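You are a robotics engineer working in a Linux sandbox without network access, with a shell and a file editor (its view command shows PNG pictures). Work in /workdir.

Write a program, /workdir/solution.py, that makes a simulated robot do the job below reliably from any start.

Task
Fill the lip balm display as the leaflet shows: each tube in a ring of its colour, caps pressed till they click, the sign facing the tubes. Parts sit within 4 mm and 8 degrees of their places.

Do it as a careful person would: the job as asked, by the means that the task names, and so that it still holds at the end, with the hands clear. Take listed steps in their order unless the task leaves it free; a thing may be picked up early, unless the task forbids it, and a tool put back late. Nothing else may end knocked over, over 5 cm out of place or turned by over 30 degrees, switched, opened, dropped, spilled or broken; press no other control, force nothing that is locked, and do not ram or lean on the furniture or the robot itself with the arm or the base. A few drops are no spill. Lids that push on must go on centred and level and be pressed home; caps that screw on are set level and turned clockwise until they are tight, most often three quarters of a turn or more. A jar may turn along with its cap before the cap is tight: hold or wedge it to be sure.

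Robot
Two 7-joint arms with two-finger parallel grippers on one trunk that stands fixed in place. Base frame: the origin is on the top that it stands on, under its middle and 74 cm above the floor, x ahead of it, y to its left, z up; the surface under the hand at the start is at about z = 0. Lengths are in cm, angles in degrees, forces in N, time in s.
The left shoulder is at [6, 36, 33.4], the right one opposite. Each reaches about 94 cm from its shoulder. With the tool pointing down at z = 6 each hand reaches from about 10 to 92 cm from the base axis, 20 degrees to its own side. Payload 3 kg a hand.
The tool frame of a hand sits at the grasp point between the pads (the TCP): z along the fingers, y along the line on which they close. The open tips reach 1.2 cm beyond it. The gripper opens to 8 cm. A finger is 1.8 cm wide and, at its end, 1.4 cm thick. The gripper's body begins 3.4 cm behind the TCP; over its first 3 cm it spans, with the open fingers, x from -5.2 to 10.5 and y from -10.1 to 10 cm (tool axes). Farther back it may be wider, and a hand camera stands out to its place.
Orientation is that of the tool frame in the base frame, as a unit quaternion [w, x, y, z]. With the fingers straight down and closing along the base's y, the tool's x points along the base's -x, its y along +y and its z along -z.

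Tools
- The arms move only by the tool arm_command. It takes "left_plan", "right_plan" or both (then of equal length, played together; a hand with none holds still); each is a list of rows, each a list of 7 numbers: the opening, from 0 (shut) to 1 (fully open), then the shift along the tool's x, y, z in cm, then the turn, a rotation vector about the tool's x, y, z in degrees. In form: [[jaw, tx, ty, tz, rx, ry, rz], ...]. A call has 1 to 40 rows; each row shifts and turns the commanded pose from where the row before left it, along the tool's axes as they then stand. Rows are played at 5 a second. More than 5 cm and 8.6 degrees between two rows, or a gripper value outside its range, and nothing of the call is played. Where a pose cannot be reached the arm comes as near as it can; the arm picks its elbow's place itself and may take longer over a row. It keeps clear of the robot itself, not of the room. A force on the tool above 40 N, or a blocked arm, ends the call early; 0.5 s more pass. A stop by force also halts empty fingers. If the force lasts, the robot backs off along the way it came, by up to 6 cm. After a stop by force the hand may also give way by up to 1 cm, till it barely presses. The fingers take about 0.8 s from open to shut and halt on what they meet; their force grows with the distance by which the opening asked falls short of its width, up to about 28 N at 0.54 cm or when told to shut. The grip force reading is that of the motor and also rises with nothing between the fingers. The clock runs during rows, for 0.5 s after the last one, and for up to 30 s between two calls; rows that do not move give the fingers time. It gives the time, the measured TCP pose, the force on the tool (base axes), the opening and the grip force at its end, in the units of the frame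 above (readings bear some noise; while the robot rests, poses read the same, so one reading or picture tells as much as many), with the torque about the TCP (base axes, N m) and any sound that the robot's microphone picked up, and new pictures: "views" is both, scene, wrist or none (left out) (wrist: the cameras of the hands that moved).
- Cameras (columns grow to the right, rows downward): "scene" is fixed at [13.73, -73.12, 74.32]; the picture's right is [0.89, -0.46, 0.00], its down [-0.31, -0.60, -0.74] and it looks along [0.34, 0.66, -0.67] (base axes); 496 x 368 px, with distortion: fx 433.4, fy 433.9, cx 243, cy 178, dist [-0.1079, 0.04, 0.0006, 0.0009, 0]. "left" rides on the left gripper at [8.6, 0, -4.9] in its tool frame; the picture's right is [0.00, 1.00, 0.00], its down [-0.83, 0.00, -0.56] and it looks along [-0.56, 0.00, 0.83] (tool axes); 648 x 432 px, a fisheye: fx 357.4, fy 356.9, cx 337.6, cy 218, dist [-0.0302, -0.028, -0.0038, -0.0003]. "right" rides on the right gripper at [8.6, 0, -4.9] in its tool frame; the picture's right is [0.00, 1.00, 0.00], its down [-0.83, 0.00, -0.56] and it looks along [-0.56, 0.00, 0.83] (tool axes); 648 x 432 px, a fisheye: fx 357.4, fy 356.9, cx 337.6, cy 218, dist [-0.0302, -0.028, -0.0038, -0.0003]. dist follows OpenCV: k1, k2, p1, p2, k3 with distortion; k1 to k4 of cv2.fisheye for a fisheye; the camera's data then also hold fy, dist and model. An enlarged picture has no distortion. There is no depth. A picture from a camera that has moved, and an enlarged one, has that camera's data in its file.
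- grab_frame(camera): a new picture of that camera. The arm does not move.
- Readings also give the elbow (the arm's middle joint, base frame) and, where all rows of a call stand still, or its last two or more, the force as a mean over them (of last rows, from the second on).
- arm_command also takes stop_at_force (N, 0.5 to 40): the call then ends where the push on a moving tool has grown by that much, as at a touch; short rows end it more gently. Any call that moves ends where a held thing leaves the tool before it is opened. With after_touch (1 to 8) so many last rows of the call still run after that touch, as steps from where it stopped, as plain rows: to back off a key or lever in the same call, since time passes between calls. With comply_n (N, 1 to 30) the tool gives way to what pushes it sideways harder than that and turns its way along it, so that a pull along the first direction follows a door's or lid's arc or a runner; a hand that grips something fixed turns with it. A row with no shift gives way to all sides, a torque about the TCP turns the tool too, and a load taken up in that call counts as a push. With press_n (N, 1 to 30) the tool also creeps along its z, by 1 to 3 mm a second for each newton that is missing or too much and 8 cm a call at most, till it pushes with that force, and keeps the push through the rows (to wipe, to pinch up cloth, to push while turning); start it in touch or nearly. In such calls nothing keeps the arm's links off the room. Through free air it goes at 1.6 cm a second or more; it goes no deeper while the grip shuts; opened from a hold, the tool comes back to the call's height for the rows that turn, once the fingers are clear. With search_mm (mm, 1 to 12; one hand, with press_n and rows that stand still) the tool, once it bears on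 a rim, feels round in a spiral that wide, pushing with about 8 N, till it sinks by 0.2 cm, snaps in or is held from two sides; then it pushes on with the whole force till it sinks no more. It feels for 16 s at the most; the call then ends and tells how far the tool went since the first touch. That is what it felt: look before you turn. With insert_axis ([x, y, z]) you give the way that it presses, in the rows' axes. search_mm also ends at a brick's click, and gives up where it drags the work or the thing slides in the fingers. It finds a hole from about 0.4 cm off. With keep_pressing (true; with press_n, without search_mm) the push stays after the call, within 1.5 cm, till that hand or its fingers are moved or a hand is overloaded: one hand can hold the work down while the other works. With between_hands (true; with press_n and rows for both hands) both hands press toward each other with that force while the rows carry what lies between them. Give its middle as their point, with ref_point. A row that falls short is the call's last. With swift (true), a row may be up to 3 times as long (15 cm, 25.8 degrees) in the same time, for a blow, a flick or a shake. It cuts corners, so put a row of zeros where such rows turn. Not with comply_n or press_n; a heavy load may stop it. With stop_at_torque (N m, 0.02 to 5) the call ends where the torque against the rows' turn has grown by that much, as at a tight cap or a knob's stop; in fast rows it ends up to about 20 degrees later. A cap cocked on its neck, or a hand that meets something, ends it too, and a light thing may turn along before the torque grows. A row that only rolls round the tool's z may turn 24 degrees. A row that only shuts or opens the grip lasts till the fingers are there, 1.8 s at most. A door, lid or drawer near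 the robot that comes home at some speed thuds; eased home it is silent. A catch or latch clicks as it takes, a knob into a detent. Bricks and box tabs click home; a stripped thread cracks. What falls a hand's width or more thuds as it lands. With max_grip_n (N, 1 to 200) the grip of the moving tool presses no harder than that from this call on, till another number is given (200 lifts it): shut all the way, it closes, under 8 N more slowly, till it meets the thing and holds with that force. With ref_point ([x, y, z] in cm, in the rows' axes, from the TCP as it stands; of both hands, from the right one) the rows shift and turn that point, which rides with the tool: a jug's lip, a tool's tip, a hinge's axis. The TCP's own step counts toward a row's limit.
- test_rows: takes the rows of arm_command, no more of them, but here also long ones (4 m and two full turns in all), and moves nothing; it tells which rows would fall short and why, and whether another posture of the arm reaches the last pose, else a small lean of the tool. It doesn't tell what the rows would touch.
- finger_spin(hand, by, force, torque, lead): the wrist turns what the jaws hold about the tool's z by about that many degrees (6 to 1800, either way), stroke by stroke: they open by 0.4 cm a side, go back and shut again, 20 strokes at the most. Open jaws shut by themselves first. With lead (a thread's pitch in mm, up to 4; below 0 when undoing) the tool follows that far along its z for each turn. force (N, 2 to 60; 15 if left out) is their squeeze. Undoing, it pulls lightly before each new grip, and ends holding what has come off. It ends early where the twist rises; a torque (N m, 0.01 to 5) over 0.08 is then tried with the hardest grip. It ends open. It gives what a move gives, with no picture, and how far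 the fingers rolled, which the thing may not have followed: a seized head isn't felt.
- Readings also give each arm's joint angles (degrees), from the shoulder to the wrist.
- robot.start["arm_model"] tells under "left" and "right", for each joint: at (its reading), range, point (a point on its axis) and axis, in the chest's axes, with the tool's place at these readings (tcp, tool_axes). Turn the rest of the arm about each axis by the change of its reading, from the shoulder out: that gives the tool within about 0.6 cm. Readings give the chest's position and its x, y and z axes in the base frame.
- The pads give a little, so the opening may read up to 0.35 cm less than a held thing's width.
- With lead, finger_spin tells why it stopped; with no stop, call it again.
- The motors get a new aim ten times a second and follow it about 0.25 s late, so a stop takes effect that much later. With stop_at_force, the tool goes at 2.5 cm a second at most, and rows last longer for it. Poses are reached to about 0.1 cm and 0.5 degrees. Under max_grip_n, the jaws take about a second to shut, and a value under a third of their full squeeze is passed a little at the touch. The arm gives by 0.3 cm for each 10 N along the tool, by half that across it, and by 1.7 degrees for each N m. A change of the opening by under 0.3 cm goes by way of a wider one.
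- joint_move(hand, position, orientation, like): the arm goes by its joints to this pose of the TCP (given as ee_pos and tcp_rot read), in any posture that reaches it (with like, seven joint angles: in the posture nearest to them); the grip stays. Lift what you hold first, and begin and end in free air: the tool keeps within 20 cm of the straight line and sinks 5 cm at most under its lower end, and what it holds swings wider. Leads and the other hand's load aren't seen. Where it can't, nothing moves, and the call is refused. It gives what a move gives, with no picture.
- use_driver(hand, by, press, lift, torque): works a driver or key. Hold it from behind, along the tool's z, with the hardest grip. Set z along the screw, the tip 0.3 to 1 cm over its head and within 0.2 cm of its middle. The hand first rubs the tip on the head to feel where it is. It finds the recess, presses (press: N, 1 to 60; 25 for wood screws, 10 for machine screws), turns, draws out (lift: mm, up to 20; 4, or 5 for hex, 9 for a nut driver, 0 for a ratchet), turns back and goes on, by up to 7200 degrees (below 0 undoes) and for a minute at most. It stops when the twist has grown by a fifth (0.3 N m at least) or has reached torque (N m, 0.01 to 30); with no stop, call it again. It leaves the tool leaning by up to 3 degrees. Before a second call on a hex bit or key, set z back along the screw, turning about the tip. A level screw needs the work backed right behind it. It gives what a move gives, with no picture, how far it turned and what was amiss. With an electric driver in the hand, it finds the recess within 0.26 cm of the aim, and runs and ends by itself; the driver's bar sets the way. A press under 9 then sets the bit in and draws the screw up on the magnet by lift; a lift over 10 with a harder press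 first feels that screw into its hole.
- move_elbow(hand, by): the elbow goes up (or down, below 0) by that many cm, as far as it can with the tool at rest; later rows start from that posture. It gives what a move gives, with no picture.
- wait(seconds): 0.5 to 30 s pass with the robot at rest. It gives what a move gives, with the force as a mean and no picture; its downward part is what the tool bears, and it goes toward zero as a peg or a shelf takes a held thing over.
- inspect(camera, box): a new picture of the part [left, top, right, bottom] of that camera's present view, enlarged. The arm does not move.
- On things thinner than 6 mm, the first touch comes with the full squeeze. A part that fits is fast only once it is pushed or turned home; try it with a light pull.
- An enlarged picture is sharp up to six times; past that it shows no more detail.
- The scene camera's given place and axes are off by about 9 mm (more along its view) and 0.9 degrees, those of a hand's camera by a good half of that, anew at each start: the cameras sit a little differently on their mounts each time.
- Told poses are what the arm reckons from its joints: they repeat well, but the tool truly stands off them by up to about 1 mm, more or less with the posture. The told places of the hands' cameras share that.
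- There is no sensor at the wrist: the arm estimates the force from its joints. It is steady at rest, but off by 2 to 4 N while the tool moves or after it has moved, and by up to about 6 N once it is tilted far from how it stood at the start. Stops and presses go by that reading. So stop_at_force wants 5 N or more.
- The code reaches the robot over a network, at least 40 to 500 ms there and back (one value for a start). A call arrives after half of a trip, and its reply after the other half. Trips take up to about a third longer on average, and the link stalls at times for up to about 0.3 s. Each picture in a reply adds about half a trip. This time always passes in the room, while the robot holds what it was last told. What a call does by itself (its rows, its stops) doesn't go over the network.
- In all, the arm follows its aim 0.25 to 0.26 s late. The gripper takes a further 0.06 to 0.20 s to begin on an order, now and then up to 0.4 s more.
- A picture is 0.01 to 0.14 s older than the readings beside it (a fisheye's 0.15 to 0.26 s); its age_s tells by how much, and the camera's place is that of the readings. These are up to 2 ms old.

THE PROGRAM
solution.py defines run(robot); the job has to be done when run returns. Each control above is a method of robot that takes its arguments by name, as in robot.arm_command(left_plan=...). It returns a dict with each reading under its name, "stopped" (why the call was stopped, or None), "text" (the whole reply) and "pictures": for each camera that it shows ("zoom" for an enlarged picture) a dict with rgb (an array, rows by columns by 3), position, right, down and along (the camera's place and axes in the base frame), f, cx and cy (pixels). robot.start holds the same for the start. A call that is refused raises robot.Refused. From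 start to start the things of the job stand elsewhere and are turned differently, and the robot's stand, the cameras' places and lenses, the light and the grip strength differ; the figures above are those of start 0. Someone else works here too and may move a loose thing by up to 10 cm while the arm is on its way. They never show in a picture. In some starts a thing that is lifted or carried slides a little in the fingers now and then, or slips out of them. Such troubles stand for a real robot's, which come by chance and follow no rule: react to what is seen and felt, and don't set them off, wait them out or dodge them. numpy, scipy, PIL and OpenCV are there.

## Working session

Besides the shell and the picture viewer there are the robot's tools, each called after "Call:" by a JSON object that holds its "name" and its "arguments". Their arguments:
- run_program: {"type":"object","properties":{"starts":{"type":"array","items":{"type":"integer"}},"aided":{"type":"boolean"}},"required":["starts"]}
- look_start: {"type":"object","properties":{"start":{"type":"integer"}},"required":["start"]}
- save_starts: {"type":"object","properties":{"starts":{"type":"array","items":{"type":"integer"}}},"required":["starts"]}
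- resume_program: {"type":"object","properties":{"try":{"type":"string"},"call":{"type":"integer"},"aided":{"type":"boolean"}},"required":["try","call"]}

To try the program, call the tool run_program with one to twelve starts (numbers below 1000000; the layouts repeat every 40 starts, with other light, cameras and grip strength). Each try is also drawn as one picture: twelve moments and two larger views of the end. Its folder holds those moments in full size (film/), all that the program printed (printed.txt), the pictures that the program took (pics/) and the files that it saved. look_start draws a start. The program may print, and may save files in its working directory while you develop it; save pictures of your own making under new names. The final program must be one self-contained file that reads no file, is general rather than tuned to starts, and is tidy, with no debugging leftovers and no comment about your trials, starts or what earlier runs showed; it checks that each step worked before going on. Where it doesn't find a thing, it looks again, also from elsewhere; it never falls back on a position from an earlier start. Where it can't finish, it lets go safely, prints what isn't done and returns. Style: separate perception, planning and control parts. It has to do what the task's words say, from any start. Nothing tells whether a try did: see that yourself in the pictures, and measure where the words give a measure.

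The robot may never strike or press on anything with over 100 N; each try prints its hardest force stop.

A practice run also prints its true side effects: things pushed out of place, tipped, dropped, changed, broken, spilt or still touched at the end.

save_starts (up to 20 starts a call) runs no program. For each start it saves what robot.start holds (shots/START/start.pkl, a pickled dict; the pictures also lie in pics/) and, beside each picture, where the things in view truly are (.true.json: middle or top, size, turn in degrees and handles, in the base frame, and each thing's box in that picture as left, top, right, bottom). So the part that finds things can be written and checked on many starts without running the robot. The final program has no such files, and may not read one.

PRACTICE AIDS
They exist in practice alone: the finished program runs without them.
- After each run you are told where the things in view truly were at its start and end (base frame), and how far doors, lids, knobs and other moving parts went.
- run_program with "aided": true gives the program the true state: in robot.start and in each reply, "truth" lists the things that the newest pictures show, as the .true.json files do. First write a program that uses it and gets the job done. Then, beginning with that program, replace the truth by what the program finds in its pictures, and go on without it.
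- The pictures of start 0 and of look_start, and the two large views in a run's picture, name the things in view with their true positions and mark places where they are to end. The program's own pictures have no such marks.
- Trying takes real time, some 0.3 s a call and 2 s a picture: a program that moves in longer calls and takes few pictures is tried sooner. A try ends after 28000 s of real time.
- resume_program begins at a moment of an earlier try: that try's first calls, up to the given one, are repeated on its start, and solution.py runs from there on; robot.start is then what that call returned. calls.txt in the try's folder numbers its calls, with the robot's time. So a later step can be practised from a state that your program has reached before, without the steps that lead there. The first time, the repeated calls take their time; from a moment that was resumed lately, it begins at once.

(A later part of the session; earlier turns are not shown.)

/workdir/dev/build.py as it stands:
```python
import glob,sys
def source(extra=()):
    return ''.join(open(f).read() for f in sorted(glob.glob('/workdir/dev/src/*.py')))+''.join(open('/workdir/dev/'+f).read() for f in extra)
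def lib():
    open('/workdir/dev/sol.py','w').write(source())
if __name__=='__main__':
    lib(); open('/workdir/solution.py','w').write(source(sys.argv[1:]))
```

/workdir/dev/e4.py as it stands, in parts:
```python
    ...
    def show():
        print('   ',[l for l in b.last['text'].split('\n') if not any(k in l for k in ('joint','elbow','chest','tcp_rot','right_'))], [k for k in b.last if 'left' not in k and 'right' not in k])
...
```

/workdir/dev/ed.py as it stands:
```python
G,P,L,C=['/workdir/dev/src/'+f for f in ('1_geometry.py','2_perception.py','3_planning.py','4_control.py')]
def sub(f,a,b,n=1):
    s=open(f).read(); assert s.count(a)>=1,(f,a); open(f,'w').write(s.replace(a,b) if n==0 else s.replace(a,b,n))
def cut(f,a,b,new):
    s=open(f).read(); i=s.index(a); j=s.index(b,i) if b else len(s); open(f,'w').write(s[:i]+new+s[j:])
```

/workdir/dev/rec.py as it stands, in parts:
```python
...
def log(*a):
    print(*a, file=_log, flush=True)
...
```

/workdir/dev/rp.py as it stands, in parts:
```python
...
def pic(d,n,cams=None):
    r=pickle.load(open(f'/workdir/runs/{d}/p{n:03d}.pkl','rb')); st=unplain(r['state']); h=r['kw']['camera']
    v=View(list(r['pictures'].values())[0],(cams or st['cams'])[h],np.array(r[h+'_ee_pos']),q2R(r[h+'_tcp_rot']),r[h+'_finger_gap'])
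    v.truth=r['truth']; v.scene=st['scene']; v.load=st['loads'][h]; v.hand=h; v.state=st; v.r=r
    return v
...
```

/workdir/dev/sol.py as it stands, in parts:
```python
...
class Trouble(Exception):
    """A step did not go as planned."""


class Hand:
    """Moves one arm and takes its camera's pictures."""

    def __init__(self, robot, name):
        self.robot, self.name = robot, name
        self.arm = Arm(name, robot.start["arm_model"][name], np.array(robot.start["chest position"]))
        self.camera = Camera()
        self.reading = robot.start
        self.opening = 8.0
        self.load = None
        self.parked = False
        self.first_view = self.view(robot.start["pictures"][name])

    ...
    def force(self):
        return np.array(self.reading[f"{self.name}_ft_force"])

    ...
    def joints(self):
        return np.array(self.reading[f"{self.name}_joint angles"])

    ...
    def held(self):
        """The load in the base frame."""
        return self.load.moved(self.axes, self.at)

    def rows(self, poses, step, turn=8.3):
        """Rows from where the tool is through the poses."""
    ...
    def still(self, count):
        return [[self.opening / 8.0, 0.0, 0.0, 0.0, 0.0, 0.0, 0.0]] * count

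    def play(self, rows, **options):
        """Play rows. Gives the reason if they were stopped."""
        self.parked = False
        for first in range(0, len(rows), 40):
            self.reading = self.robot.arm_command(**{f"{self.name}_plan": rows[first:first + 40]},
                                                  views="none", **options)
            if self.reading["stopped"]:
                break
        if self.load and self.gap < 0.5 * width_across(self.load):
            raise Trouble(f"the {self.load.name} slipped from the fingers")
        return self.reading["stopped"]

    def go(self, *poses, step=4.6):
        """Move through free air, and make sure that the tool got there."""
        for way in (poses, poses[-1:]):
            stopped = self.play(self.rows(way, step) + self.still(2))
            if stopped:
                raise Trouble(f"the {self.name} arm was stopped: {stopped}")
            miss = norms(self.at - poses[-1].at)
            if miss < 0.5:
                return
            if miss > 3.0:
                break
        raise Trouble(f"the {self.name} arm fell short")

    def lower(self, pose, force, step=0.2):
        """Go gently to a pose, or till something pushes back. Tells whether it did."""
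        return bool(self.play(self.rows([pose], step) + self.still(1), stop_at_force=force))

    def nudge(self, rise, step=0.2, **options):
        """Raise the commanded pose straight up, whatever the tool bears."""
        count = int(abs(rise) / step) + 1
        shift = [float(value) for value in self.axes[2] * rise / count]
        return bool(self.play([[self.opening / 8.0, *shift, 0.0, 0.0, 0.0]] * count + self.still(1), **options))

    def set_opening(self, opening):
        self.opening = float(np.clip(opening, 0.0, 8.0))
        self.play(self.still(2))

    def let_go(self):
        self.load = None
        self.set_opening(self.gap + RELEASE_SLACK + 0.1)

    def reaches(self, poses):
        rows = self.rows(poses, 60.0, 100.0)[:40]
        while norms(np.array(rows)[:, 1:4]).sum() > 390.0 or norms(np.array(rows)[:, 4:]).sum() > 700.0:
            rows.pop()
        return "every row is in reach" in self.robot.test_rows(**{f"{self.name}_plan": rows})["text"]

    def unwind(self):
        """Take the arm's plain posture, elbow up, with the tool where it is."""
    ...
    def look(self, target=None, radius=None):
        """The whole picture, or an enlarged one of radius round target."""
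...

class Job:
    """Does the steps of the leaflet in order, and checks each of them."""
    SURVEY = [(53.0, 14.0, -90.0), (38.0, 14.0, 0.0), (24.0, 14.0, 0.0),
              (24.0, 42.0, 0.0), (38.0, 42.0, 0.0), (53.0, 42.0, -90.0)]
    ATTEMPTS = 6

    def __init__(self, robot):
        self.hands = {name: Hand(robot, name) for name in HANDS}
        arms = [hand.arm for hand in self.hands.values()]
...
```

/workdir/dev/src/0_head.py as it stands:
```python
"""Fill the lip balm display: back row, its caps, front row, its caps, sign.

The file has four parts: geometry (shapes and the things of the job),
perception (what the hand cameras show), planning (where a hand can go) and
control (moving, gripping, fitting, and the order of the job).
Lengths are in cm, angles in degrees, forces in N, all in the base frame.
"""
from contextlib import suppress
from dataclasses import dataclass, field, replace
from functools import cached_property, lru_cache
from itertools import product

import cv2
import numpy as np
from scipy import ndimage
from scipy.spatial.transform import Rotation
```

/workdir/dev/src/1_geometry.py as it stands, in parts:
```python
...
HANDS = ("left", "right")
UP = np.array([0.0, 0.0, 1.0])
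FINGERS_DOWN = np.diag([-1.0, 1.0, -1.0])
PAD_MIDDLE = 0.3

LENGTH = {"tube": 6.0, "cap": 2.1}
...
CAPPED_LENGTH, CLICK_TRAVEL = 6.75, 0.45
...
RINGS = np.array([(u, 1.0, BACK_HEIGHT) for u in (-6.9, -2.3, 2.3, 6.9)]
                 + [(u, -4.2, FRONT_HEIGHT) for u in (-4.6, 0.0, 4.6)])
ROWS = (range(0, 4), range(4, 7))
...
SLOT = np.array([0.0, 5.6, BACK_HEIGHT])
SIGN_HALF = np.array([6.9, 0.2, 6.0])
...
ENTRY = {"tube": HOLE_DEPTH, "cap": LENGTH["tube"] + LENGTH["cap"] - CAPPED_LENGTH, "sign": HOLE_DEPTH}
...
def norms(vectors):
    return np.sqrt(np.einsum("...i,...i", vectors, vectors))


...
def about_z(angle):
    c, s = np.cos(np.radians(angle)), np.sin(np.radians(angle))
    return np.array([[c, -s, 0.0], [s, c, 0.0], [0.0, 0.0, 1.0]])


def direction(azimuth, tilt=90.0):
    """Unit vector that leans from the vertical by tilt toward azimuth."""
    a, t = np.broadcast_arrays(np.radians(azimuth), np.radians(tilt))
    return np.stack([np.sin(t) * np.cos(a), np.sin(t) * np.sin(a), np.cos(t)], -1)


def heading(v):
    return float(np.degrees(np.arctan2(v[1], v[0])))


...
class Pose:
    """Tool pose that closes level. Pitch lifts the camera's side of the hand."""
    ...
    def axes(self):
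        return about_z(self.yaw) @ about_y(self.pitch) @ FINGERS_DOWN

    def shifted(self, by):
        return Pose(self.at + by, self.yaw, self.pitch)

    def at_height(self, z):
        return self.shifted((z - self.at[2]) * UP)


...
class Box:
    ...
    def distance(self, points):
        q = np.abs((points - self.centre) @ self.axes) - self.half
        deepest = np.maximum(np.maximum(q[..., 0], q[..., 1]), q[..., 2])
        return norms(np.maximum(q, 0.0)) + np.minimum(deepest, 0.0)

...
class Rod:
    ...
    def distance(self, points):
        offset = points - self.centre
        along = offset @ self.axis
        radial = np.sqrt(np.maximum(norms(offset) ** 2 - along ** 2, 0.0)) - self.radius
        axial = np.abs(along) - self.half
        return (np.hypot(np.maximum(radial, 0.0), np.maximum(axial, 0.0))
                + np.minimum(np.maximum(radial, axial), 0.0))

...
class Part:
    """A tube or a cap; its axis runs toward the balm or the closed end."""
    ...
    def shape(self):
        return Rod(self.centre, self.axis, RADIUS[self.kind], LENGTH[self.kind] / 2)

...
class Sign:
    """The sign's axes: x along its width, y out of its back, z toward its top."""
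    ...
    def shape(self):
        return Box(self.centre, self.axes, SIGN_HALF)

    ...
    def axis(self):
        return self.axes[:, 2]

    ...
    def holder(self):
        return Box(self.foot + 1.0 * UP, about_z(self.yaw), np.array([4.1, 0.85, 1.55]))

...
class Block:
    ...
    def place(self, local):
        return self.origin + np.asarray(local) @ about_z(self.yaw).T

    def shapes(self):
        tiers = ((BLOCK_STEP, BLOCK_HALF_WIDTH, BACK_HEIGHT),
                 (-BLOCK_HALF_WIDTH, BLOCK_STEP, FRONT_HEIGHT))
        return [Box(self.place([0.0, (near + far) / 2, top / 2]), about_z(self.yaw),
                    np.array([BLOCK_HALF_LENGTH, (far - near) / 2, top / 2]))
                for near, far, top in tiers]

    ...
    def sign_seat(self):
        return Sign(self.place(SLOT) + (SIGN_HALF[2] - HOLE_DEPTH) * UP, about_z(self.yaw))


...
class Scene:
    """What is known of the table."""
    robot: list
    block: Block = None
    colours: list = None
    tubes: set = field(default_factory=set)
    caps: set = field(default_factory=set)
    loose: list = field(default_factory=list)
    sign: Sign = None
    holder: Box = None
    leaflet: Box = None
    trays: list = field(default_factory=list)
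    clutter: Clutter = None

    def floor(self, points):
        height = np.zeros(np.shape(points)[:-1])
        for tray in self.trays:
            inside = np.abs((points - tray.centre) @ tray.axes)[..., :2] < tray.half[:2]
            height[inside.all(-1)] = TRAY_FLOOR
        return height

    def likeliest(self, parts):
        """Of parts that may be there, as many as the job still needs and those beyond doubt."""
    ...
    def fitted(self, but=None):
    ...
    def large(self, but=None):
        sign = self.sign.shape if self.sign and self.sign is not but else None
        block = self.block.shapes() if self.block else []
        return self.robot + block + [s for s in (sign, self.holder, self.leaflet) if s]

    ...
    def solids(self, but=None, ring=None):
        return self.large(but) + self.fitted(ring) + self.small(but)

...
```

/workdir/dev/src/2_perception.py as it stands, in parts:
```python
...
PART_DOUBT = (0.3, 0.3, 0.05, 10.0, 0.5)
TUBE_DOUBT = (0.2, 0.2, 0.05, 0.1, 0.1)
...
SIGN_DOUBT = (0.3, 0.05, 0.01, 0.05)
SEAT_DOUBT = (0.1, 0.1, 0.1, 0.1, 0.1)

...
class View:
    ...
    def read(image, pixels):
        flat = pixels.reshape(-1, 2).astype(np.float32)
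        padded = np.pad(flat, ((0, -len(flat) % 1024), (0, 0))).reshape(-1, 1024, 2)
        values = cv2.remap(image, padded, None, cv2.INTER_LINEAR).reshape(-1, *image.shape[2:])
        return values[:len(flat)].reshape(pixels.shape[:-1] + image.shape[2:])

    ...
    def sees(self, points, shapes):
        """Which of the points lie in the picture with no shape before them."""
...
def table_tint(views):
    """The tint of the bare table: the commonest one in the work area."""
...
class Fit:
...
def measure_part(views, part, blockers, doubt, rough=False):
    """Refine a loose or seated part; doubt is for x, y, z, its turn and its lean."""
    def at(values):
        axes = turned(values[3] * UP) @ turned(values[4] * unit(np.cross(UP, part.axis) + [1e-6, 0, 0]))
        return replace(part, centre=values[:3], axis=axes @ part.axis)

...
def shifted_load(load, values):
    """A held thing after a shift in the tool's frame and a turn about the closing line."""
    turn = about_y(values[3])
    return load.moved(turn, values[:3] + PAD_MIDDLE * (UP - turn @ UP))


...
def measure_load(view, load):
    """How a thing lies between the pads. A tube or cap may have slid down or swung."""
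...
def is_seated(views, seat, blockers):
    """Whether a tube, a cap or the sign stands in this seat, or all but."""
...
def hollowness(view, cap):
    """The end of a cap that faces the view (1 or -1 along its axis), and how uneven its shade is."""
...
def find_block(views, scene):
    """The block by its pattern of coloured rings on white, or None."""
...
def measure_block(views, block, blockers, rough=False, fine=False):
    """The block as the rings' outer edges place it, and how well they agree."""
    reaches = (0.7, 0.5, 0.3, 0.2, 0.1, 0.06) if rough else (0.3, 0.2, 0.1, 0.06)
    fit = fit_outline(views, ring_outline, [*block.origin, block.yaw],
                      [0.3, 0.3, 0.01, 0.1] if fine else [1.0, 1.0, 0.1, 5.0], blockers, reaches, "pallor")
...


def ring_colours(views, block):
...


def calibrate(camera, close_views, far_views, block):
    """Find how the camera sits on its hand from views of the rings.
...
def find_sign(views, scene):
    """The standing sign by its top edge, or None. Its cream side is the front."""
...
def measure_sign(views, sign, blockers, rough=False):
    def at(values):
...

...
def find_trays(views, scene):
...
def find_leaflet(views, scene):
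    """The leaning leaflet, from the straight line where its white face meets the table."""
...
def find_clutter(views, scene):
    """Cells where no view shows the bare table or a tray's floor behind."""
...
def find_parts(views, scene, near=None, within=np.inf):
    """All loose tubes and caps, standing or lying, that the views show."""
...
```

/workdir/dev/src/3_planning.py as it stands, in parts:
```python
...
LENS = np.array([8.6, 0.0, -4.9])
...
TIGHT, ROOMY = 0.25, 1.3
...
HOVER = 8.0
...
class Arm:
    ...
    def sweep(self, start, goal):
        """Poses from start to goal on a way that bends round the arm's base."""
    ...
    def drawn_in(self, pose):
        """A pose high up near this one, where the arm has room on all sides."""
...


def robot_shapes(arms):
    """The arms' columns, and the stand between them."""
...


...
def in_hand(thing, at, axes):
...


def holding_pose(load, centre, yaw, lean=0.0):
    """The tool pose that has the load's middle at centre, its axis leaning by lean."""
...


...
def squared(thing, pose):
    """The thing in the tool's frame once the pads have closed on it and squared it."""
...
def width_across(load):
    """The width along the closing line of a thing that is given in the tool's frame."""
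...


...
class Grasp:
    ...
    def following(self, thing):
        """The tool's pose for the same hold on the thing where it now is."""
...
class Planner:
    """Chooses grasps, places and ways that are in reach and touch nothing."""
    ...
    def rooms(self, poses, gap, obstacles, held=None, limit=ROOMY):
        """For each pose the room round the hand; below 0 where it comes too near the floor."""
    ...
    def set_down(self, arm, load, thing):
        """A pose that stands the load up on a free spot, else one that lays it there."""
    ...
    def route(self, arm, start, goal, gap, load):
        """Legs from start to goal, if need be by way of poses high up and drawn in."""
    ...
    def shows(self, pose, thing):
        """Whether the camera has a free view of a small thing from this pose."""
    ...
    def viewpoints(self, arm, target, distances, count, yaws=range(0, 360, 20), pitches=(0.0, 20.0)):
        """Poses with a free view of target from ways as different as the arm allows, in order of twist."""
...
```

```bash
cd /workdir/dev; cat > t.py <<'E'
from ed import *
cut(C,'    def play(','    def lower(','''    def play(self, rows, **options):
        """Play rows. Gives the reason if they were stopped."""
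        self.parked = False
        for first in range(0, len(rows), 40):
            self.reading = self.robot.arm_command(**{f"{self.name}_plan": rows[first:first + 40]},
                                                  views="none", **options)
            self.clicked |= "snap" in self.reading["text"]
            if self.reading["stopped"]:
                break
        if self.load and self.gap < 0.5 * width_across(self.load):
            name, self.load = self.load.name, None
            raise Surprise(f"the {name} slipped from the fingers")
        return self.reading["stopped"]

    def go(self, *poses, step=4.6):
        """Move through free air, and make sure that the tool got there."""
        for way in (poses, poses[-1:]):
            stopped = self.play(self.rows(way, step) + self.still(2))
            if stopped:
                raise Surprise(f"the {self.name} arm was {stopped}")
            miss = norms(self.at - poses[-1].at)
            if miss < 0.5 and np.abs(self.axes - poses[-1].axes).max() < 0.05:
                return
            if miss > 3.0:
                break
        raise Trouble(f"the {self.name} arm fell short")

''')
sub(C,'''    """A step did not go as planned."""
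''','''    """A step did not go as planned."""


class Surprise(Trouble):
    """A trouble after which things may no longer be where they were seen."""
''')
sub(C,'        self.parked = False\n        self.first_view','        self.parked = self.clicked = False\n        self.first_view')
sub(C,'''        """Go gently to a pose, or till something pushes back. Tells whether it did."""
''','''        """Go gently to a pose, or till something pushes back. Tells whether it did."""
''')
sub(C,'''    def nudge(self, rise, step=0.2, **options):''','''    def nudge(self, rise, step=0.2):''')
sub(C,'''* count + self.still(1), **options))''','''* count + self.still(1)))''')
sub(C,'''    def reaches(self''','''    def press(self):
        """Push straight down, a little harder each time, till something clicks. Then ease off."""
        level, rest, pressed = self.at[2], self.force[2], 0.0
        for depth in (0.9, 0.25, 0.25, 0.25):
            if self.clicked or self.force[2] - rest > 32.0:
                break
            if self.nudge(-depth):
                return
            pressed += depth
        self.nudge(pressed - (level - self.at[2]), 0.4)

    def reaches(self''')
cut(C,'class Job:',None,'''class Mover:
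    """Takes the hands about the table, one at a time, and has them look."""
    SURVEY = [(53.0, 14.0, -90.0), (38.0, 14.0, 0.0), (24.0, 14.0, 0.0),
              (24.0, 42.0, 0.0), (38.0, 42.0, 0.0), (53.0, 42.0, -90.0)]

    def __init__(self, hands, planner):
        self.hands, self.planner = hands, planner
        self.survey_shifts = cycle((0.0, -7.0, 6.0))

    def travel(self, hand, goal):
        legs = self.planner.route(hand.arm, hand.pose, goal, max(hand.opening, hand.gap), hand.load)
        if legs is None:
            raise Trouble("there is no free way")
        for leg in legs:
            if len(leg) > 1 or norms(leg[0].at - hand.at) > 0.3 or np.abs(leg[0].axes - hand.axes).max() > 0.03:
                hand.go(*leg, step=1.5 if leg[-1].at[2] < hand.at[2] and len(leg) < 3 else 4.6)

    def can_visit(self, hand, *stops):
        """Whether the arm gets from where it is to each of the poses in turn."""
        poses = []
        for start, stop in zip((hand.pose, *stops), stops):
            legs = self.planner.route(hand.arm, start.shifted(3.0 * UP), stop.shifted(3.0 * UP), 3.0, hand.load)
            if legs is None:
                return False
            poses += [pose for leg in legs for pose in leg[(len(leg) - 1) % 4::4]] + [stop]
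        return hand.reaches(poses)

    def draw_in(self, hand):
        if hand.at[2] < 24.0:
            self.travel(hand, hand.arm.drawn_in(hand.pose))
        else:
            hand.go(hand.arm.drawn_in(hand.pose))

    def fly(self, hand, goal):
        """Go to a pose high over the table, where nothing stands."""
        if hand.at[2] < 29.0 or hand.at[0] > 55.0:
            self.draw_in(hand)
        hand.go(*hand.arm.sweep(hand.pose, goal))

    def park(self, hand):
        if not hand.parked:
            side = np.sign(hand.arm.shoulder[1])
            self.fly(hand, Pose(hand.arm.shoulder + 40.0 * direction(50.0 * side), 50.0 * side).at_height(32.0))
            hand.parked = True

    def take_turn(self, hand):
        """Clear the table for this hand."""
        for other in self.hands:
            if other is not hand:
                self.park(other)
        if abs(hand.joints[2]) > 40.0 and not hand.load:
            self.draw_in(hand)
            hand.unwind()

    def by_readiness(self):
        return sorted(self.hands, key=lambda hand: hand.parked)

    def survey(self):
        """Views of the whole table, each time from other places."""
        views, shift = [], next(self.survey_shifts)
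        for hand in self.by_readiness():
            self.take_turn(hand)
            side = np.sign(hand.arm.shoulder[1])
            hand.opening = 8.0
            for x, y, yaw in self.SURVEY[::-1 if hand.parked else 1]:
                pose = Pose(np.array([x, (y + shift) * side, 38.0]), yaw * side, 30.0)
                self.fly(hand, pose.shifted(-pose.axes @ LENS))
                views.append(hand.look())
        return views

    def views_round(self, hand, target, distances, count, radius=None, **ways):
        """Views of a place from several sides, enlarged to radius if that is given."""
        views = []
        for pose in self.planner.viewpoints(hand.arm, target, distances, count, **ways):
            self.take_turn(hand)
            if self.can_visit(hand, pose):
                self.travel(hand, pose)
                views.append(hand.look(target, radius) if radius else hand.look())
        return views


class Watcher:
    """Keeps the scene true to what the cameras show."""

    def __init__(self, mover, scene):
        self.mover, self.scene = mover, scene

    def get_to_know(self):
        """Find the block, learn both cameras on it, and then find all else."""
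        scene, hands = self.scene, self.mover.hands
        for hand in hands:
            hand.camera.mount = np.zeros(6)
        views = self.mover.survey()
        own = {hand: [view for view in views if view.camera is hand.camera] for hand in hands}
        for hand in hands:
            hand.camera.table_tint = table_tint(own[hand])
        scene.block = find_block(views, scene)
        if scene.block is None:
            raise Trouble("the display is not in sight")
        self.find_fixtures(views)
        for hand in self.mover.by_readiness():
            close = self.mover.views_round(hand, scene.block.place([0.0, -1.0, 3.8]), (21.0, 26.0), 4, 10.0)
            scene.block, support = calibrate(hand.camera, close, own[hand], scene.block)
            if support < 0.75:
                raise Trouble("the pictures of the display do not agree")
        scene.colours = ring_colours(views, scene.block)
        self.find_fixtures(views)
        self.find_loose(views)

    def find_fixtures(self, views):
        scene = self.scene
        scene.leaflet = None
        if not scene.sign_fitted:
            scene.sign = find_sign(views, scene)
            scene.holder = scene.sign.holder() if scene.sign else scene.holder
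        scene.leaflet = find_leaflet(views, scene)
        scene.trays = find_trays(views, scene)

    def find_loose(self, views):
        self.scene.loose = self.scene.likeliest(find_parts(views, self.scene))
        self.scene.clutter = find_clutter(views, self.scene)

    def find_block_again(self, views):
        scene = self.scene
        block, support = measure_block(views, scene.block, scene.fitted(), rough=True)
        if support < 0.5:
            block = find_block(views, scene)
            if block is None:
                raise Trouble("the display is not in sight")
            block, _ = measure_block(views, block, replace(scene, block=block).fitted(), rough=True)
        scene.block = block
        if scene.sign_fitted:
            scene.sign = block.sign_seat()

    def look_everywhere(self):
        views = self.mover.survey()
        self.find_block_again(views)
        self.find_fixtures(views)
        self.find_loose(views)

    def look_round(self, hand, place):
        """Find the loose parts near a place anew. Those that the views cannot show are kept."""
        scene = self.scene
        views = self.mover.views_round(hand, place * [1, 1, 0] + UP, (28.0, 33.0), 3)
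        if len(views) < 2:
            return self.look_everywhere()
        found = find_parts(views, scene, place, 13.0)
        kept = [part for part in scene.loose if all(new.shape.distance(part.centre) > 0.5 for new in found)
                and (norms((part.centre - place)[:2]) > 12.0
                     or sum(view.sees(part.centre[None], scene.large())[0] for view in views) < 2)]
        scene.loose = scene.likeliest(kept + found)

    def take_stock(self, hand):
        """See which rings hold tubes and caps, and whether the sign stands in its slot."""
        scene = self.scene
        views = self.mover.views_round(hand, scene.block.place([0.0, -1.0, 6.5]), (27.0, 31.0), 3, 11.0)
        self.find_block_again(views)
        for ring in range(len(RINGS)):
            blockers = scene.large() + scene.fitted(ring)
            seeing = [view for view in views if view.sees(scene.seat("cap", ring).centre[None], blockers)[0]]
            if seeing:
                capped = is_seated(seeing, scene.seat("cap", ring), blockers)
                filled = capped or is_seated(seeing, scene.seat("tube", ring), blockers)
                if capped and ring not in scene.caps:
                    scene.unpressed.add(ring)
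                for rings, there in ((scene.tubes, filled), (scene.caps, capped), (scene.unpressed, capped)):
                    if not there:
                        rings.discard(ring)
                scene.tubes |= {ring} if filled else set()
                scene.caps |= {ring} if capped else set()
        if scene.sign_fitted:
            scene.sign_fitted = is_seated(views, scene.seat("sign"), scene.block.shapes() + scene.fitted())

    def lose(self, hand, part):
        self.scene.loose.remove(part)
        self.look_round(hand, part.centre)
        raise Trouble(f"the {part.name} is no longer as it was seen")

    def check_ends(self, hand, cap):
        """Look into a lying cap to tell its closed end from its open one."""
        yaws = heading(cap.axis) + np.add.outer([0.0, 180.0], [0.0, 25.0, -25.0, 45.0, -45.0]).ravel()
        evidence = []
        for view in self.mover.views_round(hand, cap.centre, (16.0, 20.0), 2, 3.0, yaws=yaws, pitches=(-15.0, 0.0)):
            seen, support = measure_part([view], cap, self.scene.solids(but=cap), PART_DOUBT, rough=True)
            if support > 0.45:
                end, unevenness = hollowness(view, seen)
                evidence.append(end * (HOLLOW - min(unevenness, 2 * HOLLOW)))
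        if not evidence:
            self.lose(hand, cap)
        cap.axis, cap.ends_known = cap.axis * (1.0 if sum(evidence) > 0 else -1.0), True

    def sight_part(self, hand, grasp):
        """Measure a part on the way down to it, or first from the side if it is hidden from above."""
        scene, mover, planner, known = self.scene, self.mover, self.mover.planner, grasp.thing
        lookout, blockers = planner.lookout(grasp), scene.solids(but=known)
        if planner.shows(lookout, known):
            mover.travel(hand, lookout)
            views = [hand.look()]
        else:
            views = mover.views_round(hand, known.centre, (18.0, 24.0), 2, 9.0)
        seen = find_parts(views, scene, known.centre, 11.0)
        same = [part for part in seen if part.colour == known.colour and known.shape.distance(part.centre) < 0.0]
        part, support = measure_part(views, known, blockers, PART_DOUBT, rough=True)
        if support < (0.35 if same else 0.6):
            self.lose(hand, known)
        strangers = [new for new in seen if new.score > 0.55
                     and all(old.shape.distance(new.centre) > 0.3 for old in scene.loose)]
        if strangers and planner.rooms([grasp.pose], grasp.gap, [new.shape for new in strangers])[0] < TIGHT:
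            scene.loose += strangers
            raise Trouble(f"something has been put beside the {known.name}")
        mover.travel(hand, grasp.following(part).shifted(grasp.rise * UP))
        if planner.shows(hand.pose, known):
            close = hand.look(part.centre, LENGTH[part.kind] / 2 + 1.5)
            part, support = measure_part([close], part, blockers, PART_DOUBT)
            if support < 0.45:
                self.lose(hand, known)
            if known.kind == "cap" and known.upright and hollowness(close, part)[1] > HOLLOW:
                known.axis, known.ends_known = -UP, True
                raise Trouble("the cap stands upside down")
        return part

    def sight_sign(self, hand, grasp):
        pose, views = grasp.pose.shifted(HOVER * UP), []
        for spot in (pose.shifted(-6.0 * grasp.thing.axes[:, 1]), pose):
            self.mover.travel(hand, spot)
            views.append(hand.look())
        sign, support = measure_sign(views, grasp.thing, [], rough=True)
        if support < 0.45:
            raise Surprise("the sign is no longer where it was")
        hand.go(grasp.following(sign).shifted(grasp.rise * UP), step=1.5)
        return sign

    @staticmethod
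    def check_load(hand, view):
        load, support = measure_load(view, hand.load)
        if support > 0.45:
            hand.load = load

    def sight_block(self, hand):
        """Measure the load and the block from over the seat."""
        scene, view = self.scene, hand.look()
        if hand.load.kind != "sign":
            self.check_load(hand, view)
        block, support = measure_block([view], scene.block, [hand.held.shape] + scene.fitted(), rough=True)
        if support < 0.5:
            self.find_block_again(self.mover.views_round(hand, scene.block.origin + UP, (32.0, 37.0), 3))
            raise Trouble("the display is no longer where it was")
        scene.block = block

    def sight_seat(self, hand, ring):
        """Measure the load and its seat in one close picture. Gives the seat."""
        scene, kind = self.scene, hand.load.kind
        seat = scene.seat(kind, ring)
        mouth = seat.foot + ENTRY[kind] * UP
        view = hand.look() if kind == "sign" else hand.look((mouth + hand.held.centre) / 2, 4.2)
        self.check_load(hand, view)
        blockers = [hand.held.shape] + scene.fitted(ring)
        if kind == "cap":
            tube, support = measure_part([view], scene.seat("tube", ring), blockers + scene.block.shapes(), TUBE_DOUBT)
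            centre = tube.centre + (seat.centre[2] - tube.centre[2]) * tube.axis
            return replace(seat, centre=centre) if support > 0.45 else seat
        block, support = measure_block([view], scene.block, blockers, fine=True)
        if support > 0.45:
            scene.block = block
        return scene.seat(kind, ring)

    def confirm(self, hand, seat, ring):
        """Make sure that what the hand has let go of is in its seat."""
        scene = self.scene
        blockers = scene.block.shapes() + scene.fitted(ring)
        if is_seated([hand.look() if seat.kind == "sign" else hand.look(seat.centre, 4.5)], seat, blockers):
            return
        if not is_seated(self.mover.views_round(hand, seat.centre + UP, (24.0, 29.0), 2, 8.0), seat, blockers):
            raise Surprise(f"the {seat.name} is not in its place")


class Job:
    """Does the steps of the leaflet in order, and checks each of them."""
    STEPS = [(kind, ring) for row in ROWS for kind in ("tube", "cap") for ring in row] + [("sign", None)]
    ATTEMPTS = 10

    def __init__(self, robot):
        self.hands = [Hand(robot, name) for name in HANDS]
        arms = [hand.arm for hand in self.hands]
        self.scene = Scene(robot_shapes(arms))
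        self.planner = Planner(arms, self.scene)
        self.mover = Mover(self.hands, self.planner)
        self.watcher = Watcher(self.mover, self.scene)
        self.surprised = False
        self.sign_home = None

    # --- Handling ---

    def pick(self, hand, grasp):
        scene, sign = self.scene, grasp.thing.kind == "sign"
        hand.opening = grasp.gap
        thing = self.watcher.sight_sign(hand, grasp) if sign else self.watcher.sight_part(hand, grasp)
        pose = grasp.following(thing)
        hand.go(pose.at_height(hand.at[2] - 0.3))
        if hand.lower(pose, 8.0, 0.4):
            raise Trouble(f"the fingers met something beside the {thing.name}")
        hand.set_opening(0.0)
        load = squared(thing, hand.pose)
        if not -0.3 < hand.gap - width_across(load) < 0.25 or hand.gap < 0.2:
            hand.set_opening(grasp.gap)
            raise Trouble(f"the fingers missed the {thing.name}")
        hand.load = load
        if sign:
            scene.sign, self.sign_home = None, hand.pose
        else:
            scene.loose.remove(grasp.thing)
        hand.go(hand.pose.shifted(3.5 * UP), step=1.0)

    def put_down(self, hand):
        """Set a tube or cap on a free spot, or the sign back where it stood."""
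        sign = hand.load.kind == "sign"
        if not sign:
            self.watcher.check_load(hand, hand.look(hand.held.centre, 4.2))
        goal = self.sign_home if sign else self.planner.set_down(hand.arm, hand.load, hand.held)
        if goal is None:
            raise Trouble(f"there is no place for the {hand.load.name}")
        self.mover.travel(hand, goal.shifted((5.0 if sign else 3.0) * UP))
        hand.lower(goal.shifted(-0.1 * UP), 6.0, 0.3)
        thing = hand.held
        hand.let_go()
        hand.go(hand.pose.shifted(HOVER * UP), step=1.5)
        if sign:
            self.scene.sign = thing
        else:
            self.watcher.look_round(hand, thing.centre)

    def seating(self, hand, load, ring):
        """The best pose in reach that has the load in its seat, or None."""
        seatings = self.planner.seatings(hand.arm, load, self.scene.seat(load.kind, ring), ring, 5)
        return next((pose for _, pose in seatings if self.mover.can_visit(hand, pose.shifted(HOVER * UP), pose)), None)

    def square_sign(self, hand, yaw):
        """Rest the sign's edge on the block beside the slot: that levels it, and tells how low it hangs."""
        block = self.scene.block
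        rest = Sign(block.place(SLOT - [0.0, 1.3, 0.0]) + SIGN_HALF[2] * UP, about_z(block.yaw))
        pose = holding_pose(hand.load, rest.centre, yaw)
        hand.go(pose.at_height(max(hand.at[2], pose.at[2] + 2.5)))
        if not hand.lower(pose.shifted(-2.0 * UP), 9.0, 0.4):
            raise Surprise("the sign did not meet the display")
        hand.load = in_hand(replace(rest, centre=rest.centre), hand.at, hand.axes)
        hand.nudge(1.0, 0.5)

    def insert(self, hand, ring, pose):
        """Aim and lower the load into its seat, at most thrice. Gives the seat, or None."""
        kind, yaw = hand.load.kind, pose.yaw
        seat = self.scene.seat(kind, ring)
        short = pose.at[2] - holding_pose(hand.load, seat.centre, yaw).at[2]
        self.watcher.sight_block(hand)
        seat = self.scene.seat(kind, ring)
        for offset in (0.0, 0.2, -0.2):
            if kind == "sign":
                yaw = seat.yaw + 180.0 * (hand.load.axes[0, 0] > 0)
                self.square_sign(hand, yaw)
            hand.go(holding_pose(hand.load, seat.centre + (ENTRY[kind] + 1.4) * UP, yaw), step=1.2)
            seat = self.watcher.sight_seat(hand, ring)
            goal = holding_pose(hand.load, seat.centre + offset * direction(yaw), yaw)
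            for rise in (0.8, 0.35):
                hand.go(goal.shifted((ENTRY[kind] + rise) * UP), step=0.7)
            depth = {"tube": short if short > 0.5 else -0.2, "cap": 0.25, "sign": -0.3}[kind]
            hand.lower(goal.shifted(depth * UP), 9.0)
            if hand.at[2] - goal.at[2] < max(depth, 0.0) + (0.55 if depth < 0.5 else 0.35):
                return seat
            hand.nudge(ENTRY[kind], 0.5)
        return None

    def fit(self, hand, ring):
        """Put the load in its seat and let go. Tells whether that could be done."""
        scene, kind = self.scene, hand.load.kind
        pose = self.seating(hand, hand.load, ring)
        if pose is None:
            return False
        self.mover.travel(hand, pose.shifted(HOVER * UP))
        hand.clicked = False
        seat = self.insert(hand, ring, pose)
        if seat is None:
            if kind == "sign":
                raise Trouble("the sign does not go into its slot")
            return False
        if kind == "cap":
            hand.press()
        hand.let_go()
        scene.note_fitted(kind, ring, hand.clicked)
        hand.go(hand.pose.shifted(5.0 * UP), step=1.5)
        self.watcher.confirm(hand, seat, ring)
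        return True

    def press_cap(self, ring):
        """Press a cap that sits loosely on its tube with the shut fingertips."""
        under_tips = Part("cap", "white", (FINGER_REACH + LENGTH["cap"] / 2) * UP, -UP)
        for hand, lean in product(self.mover.by_readiness(), (0.0, 20.0, -20.0)):
            self.mover.take_turn(hand)
            pose = self.seating(hand, shifted_load(under_tips, np.array([0.0, 0.0, 0.0, lean])), ring)
            if pose:
                hand.opening, hand.clicked = 0.0, False
                self.mover.travel(hand, pose.shifted(3.0 * UP))
                hand.lower(pose.shifted(-0.3 * UP), 7.0)
                home = hand.at[2] - pose.at[2] < CLICK_TRAVEL / 2
                hand.press()
                hand.nudge(4.0, 1.0)
                if not (hand.clicked or home):
                    raise Surprise("the cap did not click")
                return self.scene.unpressed.discard(ring)
        raise Trouble("the cap cannot be pressed")

    # --- The order of the job ---

    def choose(self, seat, ring, tried):
        """The best transfer not yet tried that the robot finds in reach, and its hand."""
        def refused(transfer):
            grasp = transfer.grasp
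            return any(grasp.arm is old.arm and norms(grasp.pose.at - old.pose.at) < 1.0
                       and np.abs(grasp.pose.axes - old.pose.axes).max() < 0.1 for old in tried)

        for _ in range(8):
            transfers = self.planner.transfers(self.scene.like(seat), seat, ring, refused)
            if not transfers:
                break
            for transfer in transfers[:4]:
                grasp = transfer.grasp
                hand = next(hand for hand in self.hands if hand.arm is grasp.arm)
                self.mover.take_turn(hand)
                if seat.kind == "cap" and abs(grasp.thing.axis[2]) < 0.9 and not grasp.thing.ends_known:
                    self.watcher.check_ends(hand, grasp.thing)
                    break
                tried.append(grasp)
                if self.mover.can_visit(hand, self.planner.lookout(grasp), grasp.pose, transfer.goal):
                    return hand, transfer
        tried.clear()
        raise Surprise(f"no {seat.name} is in sight and in reach")

    def attempt(self, kind, ring, tried):
        """One go at a step."""
        hand = next((hand for hand in self.hands if hand.load), None)
        if hand is None:
            if self.surprised:
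                self.watcher.look_everywhere()
                self.watcher.take_stock(self.mover.by_readiness()[0])
                self.surprised = False
                if self.scene.is_done(kind, ring):
                    return
            if kind == "cap" and ring in self.scene.unpressed:
                return self.press_cap(ring)
            hand, transfer = self.choose(self.scene.seat(kind, ring), ring, tried)
            self.pick(hand, transfer.grasp)
            if not transfer.seats:
                return self.put_down(hand)
        if not self.fit(hand, ring):
            self.put_down(hand)

    def trying(self, action, *arguments):
        """Do something, and tell whether it worked. After a trouble the hand draws back."""
        try:
            action(*arguments)
            return True
        except (Trouble, self.hands[0].robot.Refused) as trouble:
            print(trouble)
            self.surprised |= isinstance(trouble, Surprise)
        for hand in self.hands:
            if not hand.parked and hand.at[2] < 16.0:
                with suppress(Trouble):
                    hand.nudge(4.0, 1.0)
        return False

    def complete(self, kind, ring):
        tried = []
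        for _ in range(self.ATTEMPTS):
            if self.scene.is_done(kind, ring) and not self.surprised or kind == "cap" and ring not in self.scene.tubes:
                break
            self.trying(self.attempt, kind, ring, tried)
        for hand in self.hands:
            if hand.load:
                self.trying(self.put_down, hand)

    def finish(self):
        """Look the display over, and end with both hands high above the table."""
        left, right = self.hands
        self.watcher.take_stock(right)
        self.mover.park(left)
        right.go(right.pose.at_height(max(right.at[2], 33.0)))

    def do(self):
        """Do the job. Gives the steps that are not done."""
        if any(self.trying(self.watcher.get_to_know) for _ in range(3)):
            for _ in range(2):
                for step in self.STEPS:
                    self.complete(*step)
                self.trying(self.finish)
                if all(self.scene.is_done(*step) for step in self.STEPS):
                    break
                self.surprised = True
        return [step for step in self.STEPS if not self.scene.is_done(*step)]


def run(robot):
    undone = Job(robot).do()
    for kind, ring in undone:
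        print("Not done: " + ("the sign" if kind == "sign" else f"the {kind} for ring {ring + 1}"))
    if not undone:
        print("The display is filled.")
''')
sub('/workdir/dev/src/0_head.py','from itertools import product','from itertools import cycle, product')
sub(G,'PAD_MIDDLE = 0.3','PAD_MIDDLE, FINGER_REACH = 0.3, 1.2')
sub(G,'''    caps: set = field(default_factory=set)
''','''    caps: set = field(default_factory=set)
    unpressed: set = field(default_factory=set)
    sign_fitted: bool = False
''')
sub(G,'''    def floor(self, points):''','''    def seat(self, kind, ring=None):
        if kind == "sign":
            return self.block.sign_seat()
        return self.block.seat(ring, kind, self.colours[ring] if kind == "tube" else "white")

    def like(self, seat):
        """The loose things that would fit a seat."""
        return [thing for thing in [*self.loose, self.sign] if thing and thing.name == seat.name]

    def is_done(self, kind, ring):
        if kind == "sign":
            return self.sign_fitted
        return ring in (self.tubes if kind == "tube" else self.caps - self.unpressed)

    def note_fitted(self, kind, ring, clicked):
        if kind == "sign":
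            self.sign, self.sign_fitted = self.seat(kind), True
        else:
            (self.tubes if kind == "tube" else self.caps).add(ring)
        if kind == "cap" and not clicked:
            self.unpressed.add(ring)

    def floor(self, points):''')
sub(P,'SEAT_DOUBT =','HOLLOW = 0.15\nSEAT_DOUBT =')
E
python t.py; cat > t.py <<'E'
from rp import *
R=[]
for d in ('013_start40','013_start41','013_start43','013_start46'):
    Ls=open(f'/workdir/runs/{d}/log.txt').read().split('\n')
    for a,b in zip(Ls,Ls[1:]):
        m=re.match(r'  #\d+ p(\d+) \[',a); k=re.match(r'    measure_part white cap \[(.*?)\]',b)
        if m and k:
            v=pic(d,int(m[1])); p,s=measure_part([v],Part('cap','white',np.array(k[1].split(),float),UP),v.scene.large(),PART_DOUBT); R.append((round(s,2),round(float(hollowness(v,p)[1]),2)))
print(R)
E
OMP_NUM_THREADS=1 python t.py
```

```text
[(np.float64(0.97), 0.25), (np.float64(0.95), 0.42), (np.float64(0.85), 0.05), (np.float64(0.95), 0.11), (np.float64(0.92), 0.06), (np.float64(0.94), 0.08), (np.float64(0.91), 0.13), (np.float64(0.88), 0.16), (np.float64(0.95), 0.07), (np.float64(0.97), 0.04), (np.float64(0.94), 0.28), (np.float64(0.86), 0.23), (np.float64(0.94), 0.53), (np.float64(0.97), 0.05), (np.float64(0.95), 0.05), (np.float64(0.86), 0.03), (np.float64(0.86), 0.23), (np.float64(0.83), 0.06), (np.float64(0.91), 0.33), (np.float64(0.91), 0.41), (np.float64(0.8), 0.29), (np.float64(0.82), 0.07), (np.float64(0.82), 0.07), (np.float64(0.91), 0.46), (np.float64(0.95), 0.43), (np.float64(0.98), 0.08), (np.float64(0.98), 0.21), (np.float64(0.94), 0.56), (np.float64(0.91), 0.06), (np.float64(0.86), 0.43)]
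```

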